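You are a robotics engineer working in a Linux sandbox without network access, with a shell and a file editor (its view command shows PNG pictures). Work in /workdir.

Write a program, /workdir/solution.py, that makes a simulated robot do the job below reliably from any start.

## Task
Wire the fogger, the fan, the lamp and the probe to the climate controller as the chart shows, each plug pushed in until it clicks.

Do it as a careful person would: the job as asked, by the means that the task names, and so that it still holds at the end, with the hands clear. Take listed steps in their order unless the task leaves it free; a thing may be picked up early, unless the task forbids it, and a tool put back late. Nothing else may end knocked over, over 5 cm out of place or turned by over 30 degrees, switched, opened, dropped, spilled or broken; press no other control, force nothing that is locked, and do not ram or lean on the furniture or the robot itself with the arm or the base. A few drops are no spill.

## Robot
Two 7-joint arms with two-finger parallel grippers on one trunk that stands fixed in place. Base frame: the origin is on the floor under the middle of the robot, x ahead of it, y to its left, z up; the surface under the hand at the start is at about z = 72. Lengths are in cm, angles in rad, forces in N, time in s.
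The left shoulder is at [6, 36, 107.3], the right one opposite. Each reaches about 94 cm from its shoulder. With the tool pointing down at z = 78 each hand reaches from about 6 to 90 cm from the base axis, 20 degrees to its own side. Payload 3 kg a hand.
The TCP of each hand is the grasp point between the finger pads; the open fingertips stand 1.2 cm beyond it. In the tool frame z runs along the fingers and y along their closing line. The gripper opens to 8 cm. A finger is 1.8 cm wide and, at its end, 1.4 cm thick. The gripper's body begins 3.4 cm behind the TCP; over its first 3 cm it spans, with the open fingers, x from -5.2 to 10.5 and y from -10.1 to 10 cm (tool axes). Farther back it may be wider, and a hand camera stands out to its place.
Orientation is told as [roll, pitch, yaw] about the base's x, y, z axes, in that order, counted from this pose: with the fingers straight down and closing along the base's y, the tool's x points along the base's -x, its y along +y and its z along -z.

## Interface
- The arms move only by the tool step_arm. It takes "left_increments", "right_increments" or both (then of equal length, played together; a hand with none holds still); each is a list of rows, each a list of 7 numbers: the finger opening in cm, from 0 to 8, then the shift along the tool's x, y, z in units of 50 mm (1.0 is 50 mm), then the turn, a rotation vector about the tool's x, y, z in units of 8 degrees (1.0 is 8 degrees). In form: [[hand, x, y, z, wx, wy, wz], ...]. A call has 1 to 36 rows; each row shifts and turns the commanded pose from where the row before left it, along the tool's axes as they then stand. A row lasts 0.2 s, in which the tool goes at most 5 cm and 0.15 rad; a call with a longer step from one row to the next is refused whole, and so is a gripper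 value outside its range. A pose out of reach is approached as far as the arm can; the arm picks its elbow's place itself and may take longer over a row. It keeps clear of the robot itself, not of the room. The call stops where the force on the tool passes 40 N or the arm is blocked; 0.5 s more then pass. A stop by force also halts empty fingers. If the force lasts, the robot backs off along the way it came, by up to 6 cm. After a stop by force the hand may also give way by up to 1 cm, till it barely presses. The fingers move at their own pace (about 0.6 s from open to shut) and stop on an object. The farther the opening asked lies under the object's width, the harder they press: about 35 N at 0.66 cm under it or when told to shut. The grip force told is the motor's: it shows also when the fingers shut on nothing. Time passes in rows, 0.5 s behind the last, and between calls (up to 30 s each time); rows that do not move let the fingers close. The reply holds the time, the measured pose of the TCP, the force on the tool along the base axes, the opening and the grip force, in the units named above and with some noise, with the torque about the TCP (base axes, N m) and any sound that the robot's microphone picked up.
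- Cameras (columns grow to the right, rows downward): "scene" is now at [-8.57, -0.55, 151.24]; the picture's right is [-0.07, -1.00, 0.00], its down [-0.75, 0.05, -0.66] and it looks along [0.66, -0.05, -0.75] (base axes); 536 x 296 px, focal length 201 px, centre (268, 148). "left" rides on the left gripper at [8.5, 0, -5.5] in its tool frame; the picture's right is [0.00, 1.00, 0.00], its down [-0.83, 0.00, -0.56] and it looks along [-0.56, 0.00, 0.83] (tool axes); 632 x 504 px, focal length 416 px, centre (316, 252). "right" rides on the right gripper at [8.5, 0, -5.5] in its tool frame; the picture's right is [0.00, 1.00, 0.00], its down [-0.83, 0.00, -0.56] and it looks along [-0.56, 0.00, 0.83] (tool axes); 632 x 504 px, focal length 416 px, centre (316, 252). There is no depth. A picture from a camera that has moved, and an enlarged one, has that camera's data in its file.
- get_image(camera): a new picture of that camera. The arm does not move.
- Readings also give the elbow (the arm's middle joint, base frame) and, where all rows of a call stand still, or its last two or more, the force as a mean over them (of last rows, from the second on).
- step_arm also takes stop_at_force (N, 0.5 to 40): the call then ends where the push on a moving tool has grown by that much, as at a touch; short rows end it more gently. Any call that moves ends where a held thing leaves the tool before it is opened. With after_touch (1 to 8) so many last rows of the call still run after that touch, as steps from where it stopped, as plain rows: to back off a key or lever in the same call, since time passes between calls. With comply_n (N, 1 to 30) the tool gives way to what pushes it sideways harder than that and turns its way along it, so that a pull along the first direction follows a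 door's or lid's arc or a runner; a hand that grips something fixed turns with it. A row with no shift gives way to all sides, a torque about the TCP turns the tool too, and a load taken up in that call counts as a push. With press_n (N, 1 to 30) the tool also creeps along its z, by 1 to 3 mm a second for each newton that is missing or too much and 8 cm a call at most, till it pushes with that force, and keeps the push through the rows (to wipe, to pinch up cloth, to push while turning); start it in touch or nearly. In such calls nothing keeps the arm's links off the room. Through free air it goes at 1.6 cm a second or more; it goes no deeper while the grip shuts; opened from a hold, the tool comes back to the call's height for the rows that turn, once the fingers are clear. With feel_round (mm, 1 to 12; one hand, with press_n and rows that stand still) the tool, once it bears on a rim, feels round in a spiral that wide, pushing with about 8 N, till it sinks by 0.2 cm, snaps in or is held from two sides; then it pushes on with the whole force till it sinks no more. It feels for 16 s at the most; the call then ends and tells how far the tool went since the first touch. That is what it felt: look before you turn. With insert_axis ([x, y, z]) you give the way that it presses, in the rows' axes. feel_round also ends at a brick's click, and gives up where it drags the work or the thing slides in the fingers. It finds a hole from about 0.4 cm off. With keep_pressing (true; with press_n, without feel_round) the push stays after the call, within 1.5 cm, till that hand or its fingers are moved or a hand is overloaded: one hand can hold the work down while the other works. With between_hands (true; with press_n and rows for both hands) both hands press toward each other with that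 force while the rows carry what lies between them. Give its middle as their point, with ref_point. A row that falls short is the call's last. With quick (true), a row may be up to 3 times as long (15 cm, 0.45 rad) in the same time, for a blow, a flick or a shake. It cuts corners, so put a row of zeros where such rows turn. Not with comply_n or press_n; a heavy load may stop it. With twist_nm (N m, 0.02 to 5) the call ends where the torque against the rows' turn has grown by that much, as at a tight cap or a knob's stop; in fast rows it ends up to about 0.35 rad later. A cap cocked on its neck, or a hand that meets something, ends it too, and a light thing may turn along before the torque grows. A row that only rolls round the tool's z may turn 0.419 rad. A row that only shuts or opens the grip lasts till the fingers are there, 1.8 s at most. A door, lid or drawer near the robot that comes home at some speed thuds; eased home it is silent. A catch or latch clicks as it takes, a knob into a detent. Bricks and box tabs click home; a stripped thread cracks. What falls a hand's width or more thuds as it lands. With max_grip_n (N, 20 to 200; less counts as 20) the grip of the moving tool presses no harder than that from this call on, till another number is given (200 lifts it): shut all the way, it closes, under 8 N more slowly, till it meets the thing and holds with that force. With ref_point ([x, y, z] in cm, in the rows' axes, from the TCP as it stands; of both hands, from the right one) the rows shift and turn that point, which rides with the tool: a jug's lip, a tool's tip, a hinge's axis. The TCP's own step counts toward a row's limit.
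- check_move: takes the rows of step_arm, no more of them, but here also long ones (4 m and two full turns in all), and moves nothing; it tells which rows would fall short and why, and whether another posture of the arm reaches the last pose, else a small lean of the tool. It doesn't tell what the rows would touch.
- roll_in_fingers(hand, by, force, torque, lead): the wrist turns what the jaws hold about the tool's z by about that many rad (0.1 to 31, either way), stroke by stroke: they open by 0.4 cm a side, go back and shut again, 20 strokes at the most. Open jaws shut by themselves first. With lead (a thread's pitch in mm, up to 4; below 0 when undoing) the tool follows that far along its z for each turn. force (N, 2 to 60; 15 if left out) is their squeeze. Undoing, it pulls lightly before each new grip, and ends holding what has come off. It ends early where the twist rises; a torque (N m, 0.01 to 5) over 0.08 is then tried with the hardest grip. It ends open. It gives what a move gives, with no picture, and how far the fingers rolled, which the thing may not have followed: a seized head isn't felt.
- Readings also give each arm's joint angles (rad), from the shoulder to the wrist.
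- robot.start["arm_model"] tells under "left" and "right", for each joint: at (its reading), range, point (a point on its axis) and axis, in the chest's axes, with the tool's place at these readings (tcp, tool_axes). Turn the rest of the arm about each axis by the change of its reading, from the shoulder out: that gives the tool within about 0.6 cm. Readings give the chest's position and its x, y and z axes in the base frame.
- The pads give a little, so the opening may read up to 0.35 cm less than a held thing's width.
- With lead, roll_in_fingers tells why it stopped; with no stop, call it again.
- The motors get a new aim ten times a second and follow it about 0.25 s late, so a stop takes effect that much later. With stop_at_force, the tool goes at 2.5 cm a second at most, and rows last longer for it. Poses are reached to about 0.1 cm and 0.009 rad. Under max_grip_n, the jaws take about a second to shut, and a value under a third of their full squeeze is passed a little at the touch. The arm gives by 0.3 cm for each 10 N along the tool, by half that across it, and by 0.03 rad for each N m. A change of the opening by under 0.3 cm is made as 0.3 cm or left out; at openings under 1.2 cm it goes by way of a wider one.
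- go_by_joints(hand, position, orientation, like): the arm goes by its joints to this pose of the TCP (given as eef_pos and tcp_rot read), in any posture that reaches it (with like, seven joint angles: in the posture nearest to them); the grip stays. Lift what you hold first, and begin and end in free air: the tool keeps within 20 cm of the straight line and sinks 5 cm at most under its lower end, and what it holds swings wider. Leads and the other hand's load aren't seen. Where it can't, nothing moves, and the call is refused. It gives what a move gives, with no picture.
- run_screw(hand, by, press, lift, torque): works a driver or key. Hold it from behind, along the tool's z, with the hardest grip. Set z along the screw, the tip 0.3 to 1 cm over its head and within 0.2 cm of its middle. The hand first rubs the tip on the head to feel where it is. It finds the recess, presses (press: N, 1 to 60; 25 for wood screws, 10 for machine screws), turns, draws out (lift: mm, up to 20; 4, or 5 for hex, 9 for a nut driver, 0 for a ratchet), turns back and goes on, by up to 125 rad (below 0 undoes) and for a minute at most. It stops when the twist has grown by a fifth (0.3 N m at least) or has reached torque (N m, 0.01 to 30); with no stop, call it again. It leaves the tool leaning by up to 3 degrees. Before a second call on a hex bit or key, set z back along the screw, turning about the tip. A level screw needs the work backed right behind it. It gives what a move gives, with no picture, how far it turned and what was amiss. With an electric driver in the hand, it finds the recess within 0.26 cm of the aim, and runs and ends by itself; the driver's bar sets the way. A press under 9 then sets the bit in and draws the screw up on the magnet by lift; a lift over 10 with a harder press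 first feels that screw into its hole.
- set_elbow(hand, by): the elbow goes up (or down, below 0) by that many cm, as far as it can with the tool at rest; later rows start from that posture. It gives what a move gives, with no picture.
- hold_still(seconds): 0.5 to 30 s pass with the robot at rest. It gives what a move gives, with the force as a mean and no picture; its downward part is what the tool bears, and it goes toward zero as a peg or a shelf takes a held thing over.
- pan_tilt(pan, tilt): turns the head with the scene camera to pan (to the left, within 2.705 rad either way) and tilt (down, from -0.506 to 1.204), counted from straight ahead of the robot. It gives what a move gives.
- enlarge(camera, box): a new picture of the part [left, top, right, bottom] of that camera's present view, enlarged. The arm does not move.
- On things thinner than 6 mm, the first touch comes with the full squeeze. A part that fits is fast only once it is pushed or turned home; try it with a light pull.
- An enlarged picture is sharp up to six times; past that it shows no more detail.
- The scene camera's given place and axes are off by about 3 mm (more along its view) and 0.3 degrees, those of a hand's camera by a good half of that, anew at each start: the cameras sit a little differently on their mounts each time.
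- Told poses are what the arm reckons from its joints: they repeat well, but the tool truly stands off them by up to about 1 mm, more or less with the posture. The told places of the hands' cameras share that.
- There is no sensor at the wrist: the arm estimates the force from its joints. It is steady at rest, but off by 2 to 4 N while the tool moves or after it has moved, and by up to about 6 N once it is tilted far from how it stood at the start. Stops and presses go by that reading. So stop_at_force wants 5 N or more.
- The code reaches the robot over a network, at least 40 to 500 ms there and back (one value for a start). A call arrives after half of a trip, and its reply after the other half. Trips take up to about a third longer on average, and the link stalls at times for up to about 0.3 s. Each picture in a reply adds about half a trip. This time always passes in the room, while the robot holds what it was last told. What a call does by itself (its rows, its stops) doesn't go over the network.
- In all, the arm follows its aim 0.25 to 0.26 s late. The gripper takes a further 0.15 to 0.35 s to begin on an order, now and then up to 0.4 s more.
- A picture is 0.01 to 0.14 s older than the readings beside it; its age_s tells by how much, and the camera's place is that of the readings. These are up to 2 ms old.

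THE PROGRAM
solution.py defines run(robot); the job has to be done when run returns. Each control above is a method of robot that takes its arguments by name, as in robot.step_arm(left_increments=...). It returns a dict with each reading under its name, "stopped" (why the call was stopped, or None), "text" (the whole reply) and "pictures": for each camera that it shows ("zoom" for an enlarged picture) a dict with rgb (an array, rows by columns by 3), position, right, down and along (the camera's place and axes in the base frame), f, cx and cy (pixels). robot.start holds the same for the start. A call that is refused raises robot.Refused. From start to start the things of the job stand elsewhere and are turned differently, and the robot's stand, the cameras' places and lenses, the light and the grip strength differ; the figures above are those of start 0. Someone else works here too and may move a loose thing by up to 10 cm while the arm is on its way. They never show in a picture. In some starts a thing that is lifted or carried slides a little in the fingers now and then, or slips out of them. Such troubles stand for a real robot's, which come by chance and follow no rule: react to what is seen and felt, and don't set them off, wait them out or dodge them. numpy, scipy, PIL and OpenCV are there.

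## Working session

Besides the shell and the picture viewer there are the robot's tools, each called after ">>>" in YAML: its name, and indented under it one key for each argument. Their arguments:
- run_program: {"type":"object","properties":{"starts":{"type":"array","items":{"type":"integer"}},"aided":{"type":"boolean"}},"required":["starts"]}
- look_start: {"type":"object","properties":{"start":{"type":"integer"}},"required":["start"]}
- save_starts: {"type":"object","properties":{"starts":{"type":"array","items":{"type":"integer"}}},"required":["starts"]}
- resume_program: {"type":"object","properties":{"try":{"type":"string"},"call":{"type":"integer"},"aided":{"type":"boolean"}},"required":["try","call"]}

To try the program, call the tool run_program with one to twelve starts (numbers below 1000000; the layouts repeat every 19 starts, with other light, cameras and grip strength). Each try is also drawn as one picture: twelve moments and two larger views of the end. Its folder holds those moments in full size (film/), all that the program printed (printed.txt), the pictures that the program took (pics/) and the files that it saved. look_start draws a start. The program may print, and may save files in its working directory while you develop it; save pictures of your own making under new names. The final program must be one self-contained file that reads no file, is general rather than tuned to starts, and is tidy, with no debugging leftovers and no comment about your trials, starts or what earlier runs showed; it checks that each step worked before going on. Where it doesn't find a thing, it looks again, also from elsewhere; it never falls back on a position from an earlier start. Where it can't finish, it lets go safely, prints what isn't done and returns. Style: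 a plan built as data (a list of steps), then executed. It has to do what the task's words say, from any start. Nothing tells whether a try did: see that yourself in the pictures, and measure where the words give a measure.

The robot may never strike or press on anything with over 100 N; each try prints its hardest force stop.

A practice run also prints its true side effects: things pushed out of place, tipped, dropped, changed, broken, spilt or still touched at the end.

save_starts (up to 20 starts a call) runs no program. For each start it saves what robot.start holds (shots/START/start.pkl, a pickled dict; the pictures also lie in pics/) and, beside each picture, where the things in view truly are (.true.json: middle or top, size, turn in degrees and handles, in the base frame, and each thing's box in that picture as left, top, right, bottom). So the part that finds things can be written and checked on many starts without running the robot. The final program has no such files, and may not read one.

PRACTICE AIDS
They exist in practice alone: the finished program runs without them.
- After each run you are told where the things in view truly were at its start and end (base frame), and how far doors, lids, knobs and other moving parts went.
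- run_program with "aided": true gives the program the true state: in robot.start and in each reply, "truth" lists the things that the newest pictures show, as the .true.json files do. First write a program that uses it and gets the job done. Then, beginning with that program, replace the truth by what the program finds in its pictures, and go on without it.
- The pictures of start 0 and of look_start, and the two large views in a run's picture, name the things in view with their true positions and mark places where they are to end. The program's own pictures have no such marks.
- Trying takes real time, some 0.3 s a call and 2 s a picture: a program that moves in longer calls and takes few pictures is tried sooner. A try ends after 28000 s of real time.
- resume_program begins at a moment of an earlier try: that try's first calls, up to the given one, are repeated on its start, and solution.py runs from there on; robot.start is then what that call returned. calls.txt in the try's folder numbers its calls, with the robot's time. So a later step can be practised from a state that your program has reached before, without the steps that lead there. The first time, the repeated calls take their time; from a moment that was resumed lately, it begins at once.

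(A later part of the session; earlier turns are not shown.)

```bash
cd /workdir && sed -n 1,480p dev/main.py
```

```text
"""Wire the fogger, the fan, the lamp and the probe to the climate controller.

Lengths are in cm and angles in degrees.  Work is planned in the bench frame: its origin lies on
the table under the middle of the controller's face, x runs into the faces, y to the left, z up.
A pose is (x, y, z, heading, roll, tilt).  A hand's heading is the side that its camera is on,
and tilt leans the fingers that way; a plug's heading is the way that its pin points.
"""
from dataclasses import dataclass, field
from itertools import product

import cv2
import numpy as np
from scipy.ndimage import map_coordinates
from scipy.optimize import least_squares
from scipy.spatial.transform import Rotation

# The wiring chart: lead, port of the controller, device.  The probe's lead is fixed to it.
CHART = [("blue", "FOG", "fogger"), ("red", "FAN", "fan"), ("yellow", "LIGHT", "lamp"),
         ("green", "PROBE", None)]

# The equipment: y of each socket, and solids as (x from, x to, y from, y to, height).
TABLE_Z = 72.0
SOCKET_Y = {"PROBE": 7.5, "FOG": 2.5, "LIGHT": -2.5, "FAN": -7.5,
            "fogger": -40.0, "lamp": -52.0, "fan": -64.0}
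SOCKET_Z, RING_RADIUS = 4.0, 0.92
PROBE_OUTLET = np.array([0.0, -20.0])
PROBE_TETHER = 37.0
BESIDE_Y = 14.0  # from here on to the left, a plug can be taken from above however near the row it lies
SIDE_WALL_Y = -104.0
SOLIDS = [
    (0, 7, -10.5, 10.5, 11.0),                                                  # controller
    (0, 6, -22.6, -17.4, 6.0), (2.5, 5, -21.2, -18.8, 12.0),                    # probe
    (0, 8, -44.3, -35.7, 7.0), (0.5, 8, -43.5, -36.5, 13.3), (2.8, 5.2, -41.2, -38.8, 16.3),  # fogger
    (0, 7, -55.8, -48.2, 7.0), (2.4, 5, -57.0, -47.0, 18.3),                    # lamp
    (0, 7, -68.3, -59.7, 7.0), (1.6, 5, -68.4, -59.6, 15.9),                    # fan
    (5, 25, -56.0, -10.5, 37.0), (7, 25, -10.5, 6.0, 37.0),                     # room for the chart
]

# A plug, about the middle of its body.
HALF_LENGTH, HALF_WIDTH, EDGE_RADIUS = 1.5, 0.7, 0.26
SLEEVE_END, SLEEVE_RADIUS = -2.65, 0.42
PIN_LENGTH = {"blue": 0.92, "red": 0.92, "yellow": 0.92, "green": 1.32}
CORD_HEIGHT = 0.45

# Pins go in level with the hand at this tilt: its camera then passes over the devices.
PLUGGING_TILT = 45.0
# The pin is offered this far nose up, since the push tips the hand down.
NOSE_UP = 1.0
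SNAG_FORCE = 10.0  # newtons: more than this on a carried plug means that a cord is caught
ATTEMPTS = 12
ARM_GIVE = np.array([0.015, 0.015, 0.03])  # cm per newton, along the tool's axes
LOOKOUT = {"left": np.array([-17.0, -2, 36, 90, 0, 34]), "right": np.array([-17.0, -43, 36, -90, 0, 34])}
PARKED = {"left": np.array([-17.0, 14, 36, 90, 0, 34]), "right": np.array([-17.0, -59, 36, -90, 0, 34])}
CLOSE_UP = {"left": np.array([-11.0, 0, 14, 45, 0, 45]), "right": np.array([-11.0, -52, 14, -45, 0, 45])}
MOUNT_PLAY = np.array([0.2, 0.2, 0.25, 0.3, 0.3, 0.3])  # how far a camera may sit off, along and about its axes
SIDE = {"left": 1, "right": -1}
UP = np.array([0.0, 0.0, 1.0])
FLIP = np.diag([1.0, -1.0, -1.0])


class Setback(Exception):
    """A step did not work as meant and has to be tried afresh."""


# ---------------------------------------------------------------------------------- geometry

def turn(heading, roll=0.0, tilt=0.0):
    return Rotation.from_euler("ZXY", [heading, roll, -tilt], degrees=True).as_matrix()


def angles(matrix, near=0.0):
    heading, roll, dip = Rotation.from_matrix(matrix).as_euler("ZXY", degrees=True)
    return np.array([near + wrap(heading - near), roll, -dip])


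def wrap(angle):
    return (angle + 180.0) % 360.0 - 180.0


def ahead(heading):
    return turn(heading)[:, 0]


def tool_axes(pose):
    return turn(*pose[3:]) @ FLIP


def shifted(pose, shift):
    return np.r_[pose[:3] + shift, pose[3:]]


def between(start, end, step=1.0, swing=7.0):
    """Evenly spaced poses after start, up to end."""
    change = end - start
    count = int(np.ceil(max(np.linalg.norm(change[:3]) / step, np.abs(change[3:]).sum() / swing, 1)))
    return [start + change * k / count for k in range(1, count + 1)]


def block(xs, ys, zs, step):
    """Points on the surface of a box."""
    axes = [np.linspace(a, b, int(np.ceil(abs(b - a) / step)) + 1) for a, b in (xs, ys, zs)]
    grid = np.stack(np.meshgrid(*axes, indexing="ij"), -1)
    inner = np.zeros(grid.shape[:3], bool)
    inner[1:-1, 1:-1, 1:-1] = True
    return grid[~inner]


PALM = np.vstack([
    block((-2, 2), (-10.2, 10.2), (-5, -3.4), 0.8),
    block((-2.7, 2.7), (-10.2, 10.2), (-10.5, -5), 0.8),
    block((-5.2, -3), (-2, 2), (-8.4, -4.6), 0.5),
    block((-1.25, 1.25), (-1.4, 1.4), (-2.5, 0), 0.6) @ turn(0, 0, 34).T + [8.5, 0, -5.5],
    block((-4.4, 4.4), (-4.4, 4.4), (-24, -10.7), 2.2)])
FINGER = np.vstack([block((-0.9, 0.9), (0, 1.4), (-0.8, 1.2), 0.25),
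                    block((-1.1, 1.1), (0.2, 2.8), (-3.4, -1.6), 0.5)])


def finger_points(opening):
    finger = FINGER + [0, opening / 2, 0]
    return np.vstack([finger, finger * [1, -1, 1]])


def tip_depth(tilt):
    """How far the lowest edge of the fingertips lies under the TCP."""
    return 1.2 * np.cos(np.radians(tilt)) + 0.9 * np.sin(np.radians(tilt))


def rounded_body():
    ways = block((-1, 1), (-1, 1), (-1, 1), 0.25)
    ways /= np.linalg.norm(ways, axis=1, keepdims=True)
    core = np.array([HALF_LENGTH, HALF_WIDTH, HALF_WIDTH]) - EDGE_RADIUS
    return np.vstack([ways[(ways * signs >= 0).all(1)] * EDGE_RADIUS + core * signs
                      for signs in product((-1, 1), repeat=3)])


BODY = rounded_body()


@dataclass
class Plug:
    colour: str
    middle: np.ndarray
    axes: np.ndarray
    quality: float = 1.0

    @property
    def heading(self):
        return angles(self.axes)[0]

    def along(self, distance):
        return self.middle + distance * self.axes[:, 0]

    @property
    def tip(self):
        return self.along(HALF_LENGTH + PIN_LENGTH[self.colour])

    def carried(self, origin, axes):
        return Plug(self.colour, origin + axes @ self.middle, axes @ self.axes, self.quality)

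    def relative(self, origin, axes):
        return self.carried(-axes.T @ origin, axes.T)


@dataclass(eq=False)
class End:
    """One plug of a lead, with the hand that handles it and the socket that it is meant for."""
    colour: str
    hand: str
    socket: str
    mouth: np.ndarray
    seated: bool = False
    clicked: bool = False
    snagged: bool = False
    attempts_left: int = ATTEMPTS
    sweeps_left: int = 6
    rakes_done: int = 0
    tried: list = field(default_factory=list)
    laid_at: list = field(default_factory=list)

    def __str__(self):
        return f"the {self.colour} plug for the {self.socket} socket"

    @property
    def home(self):
        return Plug(self.colour, self.mouth - [HALF_LENGTH, 0, 0], np.eye(3))

    def tries_at(self, pose):
        """How often the hand has gone for this plug at about that pose."""
        return sum(np.linalg.norm(pose[:3] - old[:3]) < 1 and abs(pose[3] - old[3]) < 6 for old in self.tried)


# ------------------------------------------------------------------------------------ vision

def remounted(eye, axes, mount):
    """A camera's place and axes, corrected for the way that it sits on its mount."""
    return eye + mount[:3] @ axes, Rotation.from_rotvec(mount[3:], degrees=True).as_matrix() @ axes


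class View:
    """A picture with its camera in the bench frame."""

    def __init__(self, picture, origin, axes, mount):
        self.rgb = np.asarray(picture["rgb"], np.float32)
        told = np.array([picture[key] for key in ("right", "down", "along")], float)
        self.eye, self.axes = remounted((picture["position"] - origin) @ axes, told @ axes, mount)
        self.f = picture["f"]
        self.centre = np.array([picture["cx"], picture["cy"]]) - 0.5
        red, green, blue = cv2.split(cv2.GaussianBlur(self.rgb, (0, 0), 0.7))
        warm, cool = np.log((red + 8) / (green + 8)), np.log((blue + 8) / (green + 8))
        self.masks = {"blue": (cool > 0.25) & (warm < -0.2) & (blue > 55),
                      "red": (warm > 0.52) & (red > 55),
                      "green": (warm < -0.25) & (cool < -0.15) & (green > 45),
                      "yellow": (cool < -0.6) & (np.abs(warm - 0.1) < 0.2) & (green > 75)}
        self.metal = np.clip((cool - np.median(cool)) / 0.2, 0, 1) * ~np.any(list(self.masks.values()), axis=0)
        self.contrast = {"blue": blue - red, "red": red - green, "green": green - red,
                         "yellow": (red + green) / 2 - blue, "ring": blue}

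    def project(self, points):
        local = (points - self.eye) @ self.axes.T
        return self.centre + self.f * local[..., :2] / np.maximum(local[..., 2:], 1e-3)

    def scale(self, point):
        """Pixels per cm at a point."""
        return self.f / ((point - self.eye) @ self.axes[2])

    def at_height(self, pixel, z):
        ray = np.r_[(np.asarray(pixel) - self.centre) / self.f, 1.0] @ self.axes
        return self.eye + ray * (z - self.eye[2]) / min(ray[2], -1e-3)

    def shows(self, pixels, border=2):
        return ((pixels > border) & (pixels < np.array(self.rgb.shape[1::-1]) - 1 - border)).all(-1)

    def others(self, colour):
        return np.any([mask for name, mask in self.masks.items() if name != colour], axis=0)


def sample(image, pixels):
    return map_coordinates(image, [pixels[..., 1], pixels[..., 0]], np.float32, order=1, mode="nearest")


def fit_outline(view, contrast, outline, middle, axes, slack, reach):
    """Move a shape till its outline lies where the contrast falls off.

    outline(middle, axes) gives points round the shape in its own axes and which of them count;
    slack holds how far it may be expected to shift along and turn about those axes.
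    Returns its middle, its axes and the share of the outline that lies on an edge.
    """
    stiffness = np.diag((0.1 / np.r_[slack[:3], np.radians(slack[3:])]) ** 2)
    offset, quality = np.zeros(6), 0.0
    for share in (1, 1, 0.6, 0.4, 0.25, 0.15):
        local, usable = outline(middle, axes)
        points = middle + local @ axes.T
        pixels, scale = view.project(points), view.scale(middle)
        usable = usable & view.shows(pixels)
        if scale <= 0 or usable.sum() < 20:
            return middle, axes, 0.0
        normals = (np.roll(pixels, -1, 0) - np.roll(pixels, 1, 0))[:, ::-1] * [1, -1]
        normals /= np.linalg.norm(normals, axis=1, keepdims=True) + 1e-9
        normals *= np.sign((normals * (pixels - pixels.mean(0))).sum())
        span = max(2.5, reach * share * scale)
        steps = np.arange(-span - 1, span + 1.01, 0.5)
        profile = sample(contrast, pixels[:, None] + steps[None, :, None] * normals[:, None])
        fall, steps = profile[:, :-4] - profile[:, 4:], steps[2:-2]
        peak = (fall * np.exp(-0.5 * (steps / span) ** 2)).argmax(1)
        height = fall[np.arange(len(fall)), peak]
        crest = np.clip(fall - 0.6 * height[:, None], 0, None) * (np.abs(steps - steps[peak, None]) <= 2.5)
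        miss = (crest @ steps) / (crest.sum(1) + 1e-9) / scale
        found = usable & (height > max(5.0, 0.25 * np.percentile(height[usable], 75)))
        pull = np.stack([((view.project(points + 0.01 * way) - pixels) * normals).sum(1)
                         for way in axes.T], 1) / (0.01 * scale)
        jacobian = np.hstack([pull, np.cross(local, pull)])
        step, tolerance = np.zeros(6), max(0.015, 0.5 / scale)
        for loose in (12, 6, 3, 1.5, 1):
            weight = found / (1 + ((miss - jacobian @ step) / (loose * tolerance)) ** 2)
            normal = jacobian.T * weight * min(1.0, 0.03 / tolerance) ** 2
            step = np.linalg.solve(normal @ jacobian + stiffness, normal @ miss - stiffness @ offset)
        offset += step
        middle, axes = middle + axes @ step[:3], axes @ Rotation.from_rotvec(step[3:]).as_matrix()
        quality = (found & (np.abs(miss - jacobian @ step) < 2.5 * tolerance)).sum() / usable.sum()
    return middle, axes, quality


def fit_plug(view, guess, slack, reach=0.5):
    hidden = cv2.dilate(view.others(guess.colour).astype(np.uint8), np.ones((5, 5), np.uint8))

    def outline(middle, axes):
        pixels = view.project(middle + BODY @ axes.T)
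        hull = cv2.convexHull(pixels.astype(np.float32), returnPoints=False)[:, 0]
        hull = np.r_[hull, hull[0]]
        length = np.r_[0, np.cumsum(np.linalg.norm(np.diff(pixels[hull], axis=0), axis=1))]
        marks = np.linspace(0, length[-1], 100, endpoint=False)
        local = np.stack([np.interp(marks, length, BODY[hull, k]) for k in range(3)], 1)
        pixels = view.project(middle + local @ axes.T)
        sleeve = view.project(middle + np.outer(np.linspace(-HALF_LENGTH, SLEEVE_END, 6), axes[:, 0]))
        gap = np.linalg.norm(pixels[:, None] - sleeve, axis=2).min(1) / view.scale(middle)
        return local, (gap > SLEEVE_RADIUS + 0.08) & (sample(hidden, pixels) < 0.5)

    return Plug(guess.colour, *fit_outline(view, view.contrast[guess.colour], outline,
                                           guess.middle, guess.axes, slack, reach))


def likeness(view, colour, middles, axes):
    """Up to 1: how well the colour covers a plug's body and sleeve and stops around it, and a pin shows."""
    paint = (view.masks[colour] + 0.5 * view.others(colour)).astype(np.float32)
    parts = [(0.6, paint, product((-1.15, -0.6, 0, 0.6, 1.15), (-0.45, 0, 0.45))),
             (0.2, paint, product((-1.9, -2.2, -2.5), (0,))),
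             (0.2, view.metal, product((1.85, 2.0, 2.15), (0,))),
             (-0.3, paint, product((2.1, 2.4), (-0.3, 0, 0.3))),
             (-0.3, view.masks[colour], product((-2.3, -2.7), (-0.62, 0.62))),
             (-0.5, paint, product((-1.2, -0.4, 0.4, 1.2), (-1.3, 1.3)))]
    score, shown = 0.0, True
    for weight, evidence, spots in parts:
        pixels = view.project(middles[..., None, :] + np.array(list(spots)) @ np.swapaxes(axes, -1, -2)[..., :2, :])
        score, shown = score + weight * sample(evidence, pixels).mean(-1), shown & view.shows(pixels).all(-1)
    return score * shown


def resting_plug(view, guess):
    """The plug near a guess: flat on the table or, where that fits much better, propped up on cords."""
    def on_table(middle, axes):
        return view.at_height(view.project(middle), -(BODY @ axes[2]).min())

    best = fit_plug(view, guess, (1, 1, 0.01, 0.1, 0.1, 30))
    to_beat = best.quality + 0.2
    for roll, tilt in product((-25, 25), (-12, 12)):
        if to_beat < 1:
            axes = guess.axes @ turn(0, roll, tilt)
            plug = fit_plug(view, Plug(guess.colour, on_table(guess.middle, axes), axes), (1, 1, 0.3, 15, 8, 30))
            if plug.quality > to_beat:
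                heading = np.degrees(np.arctan2(plug.axes[1, 0], plug.axes[0, 0]))
                to_beat = plug.quality
                best = Plug(guess.colour, on_table(plug.middle, plug.axes), turn(heading), plug.quality - 0.2)
    best.quality *= likeness(view, best.colour, best.middle, best.axes)
    return best


def lying_plugs(view, colour):
    """The plugs of one colour that lie on the table in this view."""
    scale = view.scale(view.at_height(view.centre, HALF_WIDTH))
    disc = cv2.getStructuringElement(cv2.MORPH_ELLIPSE, (int(0.8 * scale) | 1,) * 2)
    whole = cv2.morphologyEx(view.masks[colour].astype(np.uint8), cv2.MORPH_CLOSE, disc)
    cores = cv2.distanceTransform(whole, cv2.DIST_L2, 5) > 0.42 * scale
    count, labels = cv2.connectedComponents(cores.astype(np.uint8))
    turns = np.array([turn(heading) for heading in range(0, 360, 12)])
    plugs = []
    for label in range(1, count):
        near = cv2.distanceTransform((labels != label).astype(np.uint8), cv2.DIST_L2, 3) < 1.8 * scale
        pixels = np.argwhere(near)[:, ::-1]
        pixels = pixels[(pixels % max(1, round(scale / 5)) == 0).all(1)]
        middles = np.array([view.at_height(pixel, HALF_WIDTH) for pixel in pixels])
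        scores = likeness(view, colour, middles[:, None], turns)
        for _ in range(2):  # the best match and, unless it is clear, the best one that points the other way
            spot, way = np.unravel_index(scores.argmax(), scores.shape)
            if scores.max() > 0.3 and on_worktop(middles[spot] - [2.5, 0, 0]):
                plugs.append(resting_plug(view, Plug(colour, middles[spot], turns[way])))
                if plugs[-1].quality > 0.6:
                    break
            scores[:, turns[:, :, 0] @ turns[way, :, 0] > 0] = 0
    plugs.sort(key=lambda plug: -plug.quality)
    return [plug for k, plug in enumerate(plugs)
            if plug.quality > 0.3 and on_worktop(plug.middle) and on_worktop(plug.tip - [0.7, 0, 0])
            and all(np.linalg.norm(plug.middle - better.middle) > 2.5 for better in plugs[:k])]


def lead_across(view, plug, rear, reach):
    """The colour of another lead that shows over the plug, from rear on and within reach of its axis."""
    spots = np.array(list(product(np.arange(rear, 1.4, 0.15), np.arange(-reach, reach + 0.01, 0.15), (0.6,))))
    pixels = view.project(plug.middle + spots @ plug.axes.T)
    counts = {colour: (sample(mask, pixels) > 0.5).sum()
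              for colour, mask in view.masks.items() if colour != plug.colour}
    colour = max(counts, key=counts.get)
    return colour if counts[colour] >= 8 else None


def held_plug(view, guess):
    """The plug in the fingers.  Its tilt shows poorly from above and is taken to be about as it was."""
    def refined(start):
        first = fit_plug(view, start, (0.6, 0.3, 0.4, 0.2, 1.0, 5))
        return max(first, fit_plug(view, first, (0.6, 0.3, 0.4, 0.2, 1.0, 5)), key=lambda plug: plug.quality)

    best = refined(guess)
    if best.quality < 0.55:
        for shift, drop, skew in product((0, -0.8, 0.8), (0, -0.6), (0, -20, 20)):
            plug = refined(Plug(guess.colour, guess.along(shift) + drop * UP, guess.axes @ turn(skew)))
            best = plug if plug.quality > best.quality + 0.1 else best
    return best


def plug_at_socket(view, end):
    """The end's plug if it sticks in its socket, else None."""
    home, found = end.home, []
    middles = home.middle + list(product(np.arange(-1, 0.3, 0.25), (-0.6, -0.3, 0, 0.3, 0.6), (0,)))
    scores = likeness(view, end.colour, middles, home.axes)
    for middle, score in zip(middles[np.argsort(-scores)[:5]], np.sort(scores)[::-1]):
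        if score > 0.3:
            plug = fit_plug(view, Plug(end.colour, middle, home.axes), (0.6, 0.4, 0.03, 10, 1, 4), 0.35)
            x, y, _ = plug.middle - home.middle
            if plug.quality > 0.45 and -1.1 < x < 0.5 and abs(y) < 0.9 and abs(plug.heading) < 12:
                found.append(plug)
    return max(found, key=lambda plug: plug.quality, default=None)


def on_worktop(point):
    x, y, _ = point
    return -42 < x < 8 and -95 < y < 48 and not any(x0 < x and y0 < y < y1 for x0, _, y0, y1, _ in SOLIDS)


def socket_rings(view):
    """The middles of all pale rings of a socket's size, taken to be at a socket's height."""
    grey = cv2.resize(view.rgb.mean(2), None, fx=2, fy=2, interpolation=cv2.INTER_CUBIC)
    rings = []
    for level in range(60, 215, 12):
        contours, tree = cv2.findContours((grey > level).astype(np.uint8), cv2.RETR_CCOMP, cv2.CHAIN_APPROX_NONE)
        for k, contour in enumerate(contours):
            if tree[0, k, 3] >= 0 or tree[0, k, 2] < 0 or not 40 < len(contour) < 500:
                continue
            centre, size, _ = cv2.fitEllipse(contour)
            area = cv2.contourArea(contour)
            if abs(area - np.pi / 4 * size[0] * size[1]) > 0.03 * area:
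                continue
            middle = view.at_height(np.array(centre) / 2 - 0.25, SOCKET_Z)
            radius = np.ptp(contour[:, 0, 0]) / 4 / view.scale(middle)
            if 0.85 < radius / RING_RADIUS < 1.25 and all(np.linalg.norm(middle - ring) > 1 for ring in rings):
                rings.append(middle)
    return rings


def fit_row(rings):
    """Match rings to the row of sockets: its (x, y, heading), or None."""
    rings, ys = np.array(rings).reshape(-1, 3)[:, :2], np.array(list(SOCKET_Y.values()))
    best = []
    for first, second, y in product(rings, rings, ys[:4]):
        if first[1] - second[1] > 25:
            left = (first - second) / np.linalg.norm(first - second)
            gaps = np.linalg.norm(first + np.outer(ys - y, left)[:, None] - rings, axis=2)
            pairs = [(ys[k], *rings[gaps[k].argmin()]) for k in range(len(ys)) if gaps[k].min() < 1.2]
            best = max(best, pairs, key=len)
    best = np.array(best).reshape(-1, 3)
    if (best[:, 0] > -20).sum() < 3 or (best[:, 0] < -20).sum() < 2:
        return None
    left, origin = np.polyfit(best[:, 0], best[:, 1:], 1)
    return *origin, np.degrees(np.arctan2(-left[0], left[1]))


def fit_ring(view, guess):
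    around = np.linspace(0, 2 * np.pi, 80, endpoint=False)
    circle = RING_RADIUS * np.stack([0 * around, np.cos(around), np.sin(around)], 1)
    starts = guess + list(product(np.arange(-1.1, 1.11, 0.05), np.arange(-0.9, 0.91, 0.1), np.arange(-0.8, 0.81, 0.2)))
    rims = view.project(starts[:, None, None] + np.stack([0.85 * circle[::2], 1.15 * circle[::2]]))
    inner, outer = sample(view.contrast["ring"], rims).mean(2).T
    middle, _, quality = fit_outline(view, view.contrast["ring"], lambda *_: (circle, np.ones(80, bool)),
                                     starts[(inner - outer).argmax()], np.eye(3), (1, 1, 1, 0.1, 0.1, 0.1), 0.15)
    return middle, quality


def fit_mounts(sightings):
    """The row's (x, y, heading) and each camera's mount, from rings given as (hand, view, y, middle)."""
    def parts(values):
        return values[:3], dict(zip(SIDE, values[3:].reshape(2, 6)))

    def misses(values):
        (x, y, heading), mounts = parts(values)
        found = [mount / MOUNT_PLAY for mount in mounts.values()] + [values[:3] / 2]
        for hand, view, socket_y, middle in sightings:
            eye, axes = remounted(view.eye, view.axes, mounts[hand])
            ring = axes @ ([x, y, SOCKET_Z] + socket_y * ahead(heading + 90) - eye)
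            seen = view.axes @ (middle - view.eye)
            found.append((ring[:2] - seen[:2] * ring[2] / seen[2]) / 0.08)
        return np.concatenate(found)

    return parts(least_squares(misses, np.zeros(15), loss="soft_l1", f_scale=2).x)


# ---------------------------------------------------------------------------------- the table

class Table:
    """Height maps of what stands and lies on the table, to keep the hand clear of it."""
    CELL = 0.1
    CORNER = np.array([-48.0, -100.0])
    SHAPE = (730, 1550)
```

```bash
cd /workdir && sed -n 480,860p dev/main.py
```

```text
    SHAPE = (730, 1550)

    def __init__(self, plugs=(), cords=None, seated=()):
        self.plugs, self.cords = list(plugs), cords or {}
        self.fixed = np.zeros(self.SHAPE, np.float32)
        for x0, x1, y0, y1, height in SOLIDS:
            (i0, j0), (i1, j1) = self.cells(np.array([[x0 - 0.45, y0 - 0.6], [x1 + 0.6, y1 + 0.6]]))
            self.fixed[i0:i1, j0:j1] = np.maximum(self.fixed[i0:i1, j0:j1], height + 0.2)
        for end in seated:
            self.draw(self.fixed, end.home, 0.4)
        self.things = self.fixed.copy()
        for plug in self.plugs:
            self.draw(self.things, plug, 0.25)

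    @classmethod
    def cells(cls, points):
        return np.clip(np.round((points[..., :2] - cls.CORNER) / cls.CELL), 0, np.array(cls.SHAPE) - 1).astype(int)

    @classmethod
    def places(cls, mask):
        return np.argwhere(mask) * cls.CELL + cls.CORNER

    @classmethod
    def cords_in(cls, view):
        """For each colour, the cells in which it is seen."""
        rows, columns = np.indices(cls.SHAPE) * cls.CELL + cls.CORNER[:, None, None]
        pixels = view.project(np.dstack([rows, columns, np.full(cls.SHAPE, CORD_HEIGHT / 2)])).astype(np.float32)
        return {colour: (cv2.remap(mask.astype(np.uint8), pixels, None, cv2.INTER_NEAREST) > 0) & (rows < 4)
                for colour, mask in view.masks.items()}

    @classmethod
    def draw(cls, heights, plug, margin):
        nose = HALF_LENGTH + PIN_LENGTH[plug.colour]
        for rear, front, radius in ((SLEEVE_END, 0, SLEEVE_RADIUS), (0, nose, 0.25),
                                    (-HALF_LENGTH, HALF_LENGTH, HALF_WIDTH)):
            corners = [plug.along(x) + y * (radius + margin) * ahead(plug.heading + 90)
                       for x, y in ((rear - margin, -1), (rear - margin, 1), (front + margin, 1), (front + margin, -1))]
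            layer = np.zeros_like(heights)
            cv2.fillConvexPoly(layer, cls.cells(np.array(corners))[:, ::-1].astype(np.int32),
                               float(plug.middle[2] + radius))
            np.maximum(heights, layer, out=heights)

    @classmethod
    def clearance(cls, heights, pose, points):
        """How far points of the tool stay above the map."""
        points = pose[:3] + points @ tool_axes(pose).T
        return (points[:, 2] - heights[tuple(cls.cells(points).T)]).min()

    def admits(self, pose, opening, heights=None):
        heights = self.things if heights is None else heights
        return (self.clearance(heights, pose, PALM) > 0
                and self.clearance(heights, pose, finger_points(opening)) > -0.02)

    def foreign_distance(self, colour):
        """For each cell, the distance to the nearest lead of another colour."""
        taken = np.any([mask for name, mask in self.cords.items() if name != colour], axis=0)
        return cv2.distanceTransform((~taken).astype(np.uint8), cv2.DIST_L2, 3) * self.CELL


@dataclass
class Grasp:
    pose: np.ndarray
    opening: float
    straight: bool
    skew: float
    cost: float


def tips_at(spot, heading, tilt, lift):
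    """The hand with the lowest edge of its fingertips `lift` above a spot on the table."""
    lead = 1.2 * np.sin(np.radians(tilt)) - 0.9 * np.cos(np.radians(tilt)) if tilt > 25 else 0.0
    return np.r_[spot[:2] - lead * ahead(heading)[:2], tip_depth(tilt) + lift, heading, 0.0, tilt]


def grasps(table, plug, hand):
    """Ways to take a lying plug, best first.  Only straight ones are fit for plugging it in."""
    side, distance = SIDE[hand], table.foreign_distance(plug.colour)
    options = [(True, PLUGGING_TILT, skew, 0, back) for skew in (0, 8, -8, 15, -15) for back in (0.75, 0.55)]
    options += [(False, tilt, skew, flip, back) for tilt, flip, back in product((45, 20, 0), (0, 180), (0, 0.4, -0.4))
                for skew in (0, 15, -15, 25, -25, 35, -35, 45, -45, 55, -55, 65, -65)]
    found = []
    for straight, tilt, skew, flip, back in options:
        outward = 100 + wrap(side * (plug.heading + skew + flip) - 100)
        if not (0 <= outward <= 170 if tilt > 25 else -20 <= outward <= 215):
            continue
        low = tips_at(plug.along(-back), side * outward, tilt, 0.12)
        if table.clearance(table.things, low, PALM) <= 0:
            continue
        opening = next((width for width in (2.5, 3.2, 4.0, 4.8, 5.6, 6.4)
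                        if width > 2.2 + abs(skew) / 25 and table.admits(low, width)), None)
        if opening is None:
            continue
        jaws = low[:3] + block((-0.9, 0.9), (-opening / 2 - 1.4, opening / 2 + 1.4), (1.0, 1.2), 0.2) @ tool_axes(low).T
        jaws = jaws[jaws[:, 2] < CORD_HEIGHT + 0.1]
        crowded = distance[tuple(table.cells(jaws).T)].min() < 0.25
        cost = abs(skew) / 15 + 4 * (not straight) + 2 * bool(flip) + 1.5 * crowded + (45 - tilt) / 45
        cost += abs(back - 0.75 * straight)
        lift = max(0.38 * crowded, 0.8 * (plug.middle[2] - HALF_WIDTH))
        found.append(Grasp(shifted(low, UP * lift), opening, straight, abs(skew), cost))
    return sorted(found, key=lambda grasp: grasp.cost)


def rakes(table, plug, roll_at):
    """Poses from which shut fingertips can draw the plug or its cord away from the faces."""
    cord = Table.places(table.cords[plug.colour])
    cord = cord[(np.linalg.norm(cord - plug.middle[:2], axis=1) < 35) & (cord[:, 0] < 0)]
    found = []
    for y in plug.middle[1] + np.arange(-30, 30, 0.5):
        lane = cord[np.abs(cord[:, 1] - y) < 1.6]
        if len(lane) < 40:
            continue
        distance = abs(y - plug.along(-1.6)[1])
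        on_plug = distance < 1.3
        x = max(plug.middle[0], plug.along(-HALF_LENGTH)[0]) + HALF_WIDTH if on_plug else lane[:, 0].max()
        for gap in (0.9, 0.6, 0.35):
            lift = max(0.55, 1.45 - gap) if on_plug else 0.05
            roll = roll_at(np.array([x, y, 0]))
            pose = np.array([x + gap - 0.2, y, tip_depth(45) + lift + 1.4 * abs(np.sin(np.radians(roll))), 0, roll, 45])
            if table.admits(pose, 0, table.fixed if on_plug else None):
                found.append((distance + 3 * (0.9 - gap), pose, 4.0 if on_plug else min(9.0, 4.5 + distance / 3)))
                break
    return [option[1:] for option in sorted(found, key=lambda option: option[0])]


def sweeps(table, plug, colour, hand, inward):
    """Strokes (from, to) with which shut fingertips can push another lead's cord off the plug."""
    cord, own = Table.places(table.cords[colour]), Table.places(table.cords[plug.colour])[::5]
    distance = np.linalg.norm(cord - plug.middle[:2], axis=1)
    if not (distance < 4).any():
        return []
    crossing = cord[distance < distance.min() + 0.5].mean(0) - plug.middle[:2]
    spots = np.unique(np.round(cord[(3.5 < distance) & (distance < 8)]), axis=0)
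    found = []
    for spot in spots:
        piece = cord[np.linalg.norm(cord - spot, axis=1) < 1.5]
        spot, normal = piece.mean(0), np.linalg.eigh(np.cov(piece.T) if len(piece) > 2 else np.eye(2))[1][:, 0]
        for way, (outward, tilt) in product((normal, -normal), ((90, 20), (90, 0), (50, 45), (15, 45), (130, 20))):
            start, stop = (tips_at(spot + reach * way, SIDE[hand] * outward, tilt, 0.08) for reach in (-2.4, 2.6))
            if all(table.admits(pose, 0) for pose in [start, *between(start, stop, 0.7)]):
                in_lane = len(own) and segment_distance(own, spot - 2.4 * way, spot + 3.5 * way).min() < 1.8
                cost = np.linalg.norm(spot - plug.middle[:2]) + 4 * in_lane - 2 * crossing @ way + tilt / 45
                found.append((cost - (way[0] if inward else -way[0]), start, stop))
    return [option[1:] for option in sorted(found, key=lambda option: option[0])]


def segment_distance(points, start, end):
    way = end - start
    share = np.clip(((points - start) * way).sum(-1) / ((way * way).sum(-1) + 1e-9), 0, 1)
    return np.linalg.norm(points - start - share[..., None] * way, axis=-1)


def free_places(table, end, plug, tether, earlier):
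    """Spots in the open to lay a plug down, best first.

    tether is (anchor, length) or None; earlier are the plugs that go into the controller before this one.
    """
    side = SIDE[end.hand]
    span = (-4, 26) if end.hand == "left" else (-70, -36)
    spots = np.array([(x, y) for x, y in product(range(-28, -6), range(*span))
                      if x < -15 or (x < -10 and y > 9) or (earlier and y > BESIDE_Y)], float)
    if tether:
        spots = spots[np.linalg.norm(spots - tether[0], axis=1) < tether[1]]
    distance = table.foreign_distance(plug.colour)
    room = np.min([distance[tuple(table.cells(spots + [0, side * y]).T)] for y in (-1.5, 0, 2)], axis=0)
    cost = 0.15 * np.linalg.norm(spots - plug.middle[:2], axis=1) + 3 * np.clip(3.2 - room, 0, None)
    cord = np.vstack([Table.places(table.cords[plug.colour]), plug.middle[:2]])
    trail = cord[np.abs(np.linalg.norm(cord - plug.middle[:2], axis=1) - 22).argmin()]
    for other in table.plugs:
        if other.colour != plug.colour:
            cost += 2 * np.clip(3.5 - segment_distance(other.middle[:2], spots, trail), 0, None)
            cost += np.clip(4.5 - segment_distance(other.middle[:2], spots - [0, 8], spots + [0, 8]), 0, None)
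    for other in earlier:  # a plug that is carried back over this cord hooks it and drags it along
        cord = Table.places(table.cords[other.colour])[::10]
        cord = cord[cord[:, 1] > other.mouth[1] - 5, None]
        crossings = np.where(segment_distance(cord, spots, trail) < 0.6, np.linalg.norm(cord - spots, axis=2), np.inf)
        nearest = crossings.min(0, initial=np.inf)
        cost += 2 * np.isfinite(nearest) + 0.4 * np.clip(9 - nearest, 0, None)
    for spot in end.laid_at:
        cost += 0.4 * np.clip(6 - np.linalg.norm(spots - spot, axis=1), 0, None)
    return spots[np.argsort(cost)]


# -------------------------------------------------------------------------------------- robot

class Rig:
    """The robot's arms and hand cameras, in the bench frame."""

    def __init__(self, robot):
        self.robot, self.state = robot, robot.start
        self.origin, self.axes = np.array([0.0, 0.0, TABLE_Z]), np.eye(3)
        self.headings = {hand: 180.0 * side for hand, side in SIDE.items()}
        self.openings = {hand: 8.0 for hand in SIDE}
        self.mounts = {hand: np.zeros(6) for hand in SIDE}
        self.bench_known = False

    def shift_bench(self, x, y, heading):
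        self.origin, self.axes = self.in_base([x, y, 0]), self.axes @ turn(heading)
        self.bench_known = True

    def call(self, name, **arguments):
        try:
            reply = getattr(self.robot, name)(**arguments)
        except self.robot.Refused as refusal:
            raise Setback(f"{name} was refused: {refusal}")
        if "left_eef_pos" in reply:
            self.state = reply
            for hand in SIDE:
                self.headings[hand] = self.pose(hand)[3]
        return reply

    def step(self, hand, rows, **options):
        return self.call("step_arm", **{hand + "_increments": rows}, **options)

    def pose(self, hand):
        axes = self.axes.T @ Rotation.from_euler("xyz", self.state[hand + "_tcp_rot"]).as_matrix() @ turn(180)
        return np.r_[(self.state[hand + "_eef_pos"] - self.origin) @ self.axes, angles(axes, self.headings[hand])]

    def is_at(self, hand, pose, distance=1.0, angle=5.0):
        miss = self.pose(hand) - pose
        return np.linalg.norm(miss[:3]) < distance and np.abs(miss[3:]).max() < angle

    def width(self, hand):
        return self.state[hand + "_gripper_width"]

    def joints(self, hand):
        return np.array(self.state[hand + "_joint angles"])

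    def in_base(self, point):
        return self.origin + self.axes @ point

    def rows(self, hand, poses):
        rows, last = [], self.pose(hand)
        for pose in poses:
            axes = tool_axes(last)
            twist = Rotation.from_matrix(axes.T @ tool_axes(pose)).as_rotvec(degrees=True)
            rows.append(np.r_[self.openings[hand], (pose[:3] - last[:3]) @ axes / 5, twist / 8].tolist())
            last = pose
        return rows

    def route(self, hand, waypoints, step, swing=6.5):
        waypoints = [self.pose(hand), *waypoints]
        return [pose for start, end in zip(waypoints, waypoints[1:]) for pose in between(start, end, step, swing)]

    def can_reach(self, hand, *waypoints):
        rows = self.rows(hand, self.route(hand, waypoints, 10.0, 25.0))
        return "every row is in reach" in self.call("check_move", **{hand + "_increments": rows[:36]})["text"]

    def move(self, hand, *waypoints, step=3.0, touch=None):
        """Go through the waypoints.  With touch (N), stop at that force and return True."""
        poses = self.route(hand, waypoints, step)
        options = {"stop_at_force": touch} if touch else {}
        while poses:
            room = self.elbow_room(hand)
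            wary = hand == "right" and (room < 26 or any(abs(pose[3]) < 40 for pose in poses[:16]))
            count = 4 if wary and room < 50 else 8 if wary else 16
            part, poses = poses[:count], poses[count:]
            reply = self.step(hand, self.rows(hand, part), **options)
            if not reply["stopped"] and not self.is_at(hand, part[-1]):
                reply = self.step(hand, self.rows(hand, self.route(hand, part[-1:], step)[:36]), **options)
            if reply["stopped"]:
                if touch and "as much as was asked" in reply["stopped"]:
                    return True
                raise Setback(f"the {hand} arm was stopped: {reply['stopped']}")
            if not self.is_at(hand, part[-1]):
                raise Setback(f"the {hand} arm fell short of its pose")
            if self.elbow_room(hand) < min(16, room - 0.5):
                self.call("set_elbow", hand=hand, by=5)
                raise Setback(f"the {hand} elbow came near the wall")
        return False

    def settle(self, hand, pose):
        if not self.is_at(hand, pose, 0.1, 0.8):
            self.move(hand, pose)

    def go_by_joints(self, hand, pose, like):
        axes = self.axes @ turn(*pose[3:]) @ turn(180)
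        self.headings[hand] = pose[3]
        self.call("go_by_joints", hand=hand, position=self.in_base(pose[:3]).tolist(),
                  orientation=Rotation.from_matrix(axes).as_euler("xyz").tolist(), like=like.tolist())

    def elbow_room(self, hand):
        if not self.bench_known:
            return np.inf
        return (self.state[hand + "_elbow"] - self.origin) @ self.axes[:, 1] - SIDE_WALL_Y

    def grip(self, hand, opening):
        self.openings[hand] = opening
        self.step(hand, [[opening, 0, 0, 0, 0, 0, 0]] * 2)

    def feel_in(self, hand, force, spiral):
        """Push the held plug ahead, feeling round for the hole (spiral in mm).  True if it clicks."""
        way = ahead(0) @ tool_axes(self.pose(hand))
        return clicked(self.step(hand, [[0] * 7] * 10, press_n=force, insert_axis=way.tolist(), feel_round=spiral))

    def rock_in(self, hand, force, pivot, heading, tilt):
        """Push the held plug ahead while turning it about a pivot.  True if it clicks."""
        pose = self.pose(hand)
        axes = tool_axes(pose)
        twist = Rotation.from_matrix(axes.T @ turn(heading, pose[4], tilt) @ FLIP).as_rotvec(degrees=True)
        count = int(np.linalg.norm(twist) / 1.2) + 1
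        rows = [[0, 0, 0, 0, *(twist / count / 8).tolist()]] * count + [[0] * 7] * 3
        return clicked(self.step(hand, rows, press_n=force, insert_axis=(ahead(0) @ axes).tolist(),
                                 ref_point=((pivot - pose[:3]) @ axes).tolist()))

    def ease(self, hand):
        """Take back a push that lasts, so that the hand stays where it is when the fingers open."""
        force = np.array(self.state[hand + "_force"]) @ self.axes @ tool_axes(self.pose(hand))
        if np.linalg.norm(force) > 8:
            self.step(hand, [np.r_[self.openings[hand], 0.85 * force * ARM_GIVE / 5 / 2, 0, 0, 0].tolist()] * 2)

    def look(self, hand):
        picture = self.call("get_image", camera=hand)["pictures"][hand]
        return View(picture, self.origin, self.axes, self.mounts[hand])

    def look_at(self, hand, view, point, radius):
        """An enlarged picture around a point, from where the view was taken."""
        height, width = view.rgb.shape[:2]
        half = np.array([width / height, 1]) * np.clip(radius * view.scale(point), height / 12, height / 2)
        centre = np.clip(view.project(point), half, [width, height] - half)
        box = [int(round(edge)) for edge in np.r_[centre - half, centre + half]]
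        picture = self.call("enlarge", camera=hand, box=box)["pictures"]["zoom"]
        return View(picture, self.origin, self.axes, self.mounts[hand])


def clicked(reply):
    heard = [line for line in reply["text"].splitlines() if line.startswith("heard")]
    return any(sound in line for line in heard for sound in ("snap", "click"))


# ---------------------------------------------------------------------------------------- job

class Job:
    def __init__(self, robot):
        self.rig = Rig(robot)
        self.ends = [End(colour, hand, socket, np.array([0.0, SOCKET_Y[socket], SOCKET_Z]))
                     for colour, port, device in CHART
                     for hand, socket in (("left", port), ("right", device)) if socket]
        self.held = {hand: None for hand in SIDE}
        self.postures = {}
        self.table = Table()

    def plan(self):
        steps = [(self.find_bench,), (self.calibrate,)]
        for colour, _, device in CHART:
            steps += [(self.make_room, hand) for hand in SIDE if device]
            steps += [(self.connect, end) for end in self.ends if end.colour == colour]
        return steps + [(self.inspect,)]

    @property
    def seated(self):
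        return [end for end in self.ends if end.seated]

    def due_before(self, end):
        return [other for other in self.ends[:self.ends.index(end)] if not other.seated]

    # -- looking

    def find_bench(self):
        """Find the row of sockets, which fixes the bench frame."""
        rig, rings = self.rig, []
        for x, y, z in ((50, 0, 26), (44, 0, 32), (48, 10, 30), (48, -10, 30)):
            for hand, middle in (("left", 24), ("right", -30)):
                rig.move(hand, np.array([x, middle + y, z, 180 * SIDE[hand], 0, -10]))
                rings += socket_rings(rig.look(hand))
            row = fit_row(rings)
            if row:
                return rig.shift_bench(*row)
        raise Setback("the sockets were not found")

    def calibrate(self):
        """Look at the sockets from three sides, to learn how the cameras sit and just where the row is."""
        rig, sightings = self.rig, []

        def note(hand, view):
            for y in SOCKET_Y.values():
                mouth = np.array([0.0, y, SOCKET_Z])
                if view.shows(view.project(mouth), 25):
                    middle, quality = fit_ring(view, mouth)
                    if quality > 0.8:
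                        sightings.append((hand, view, y, middle))
```

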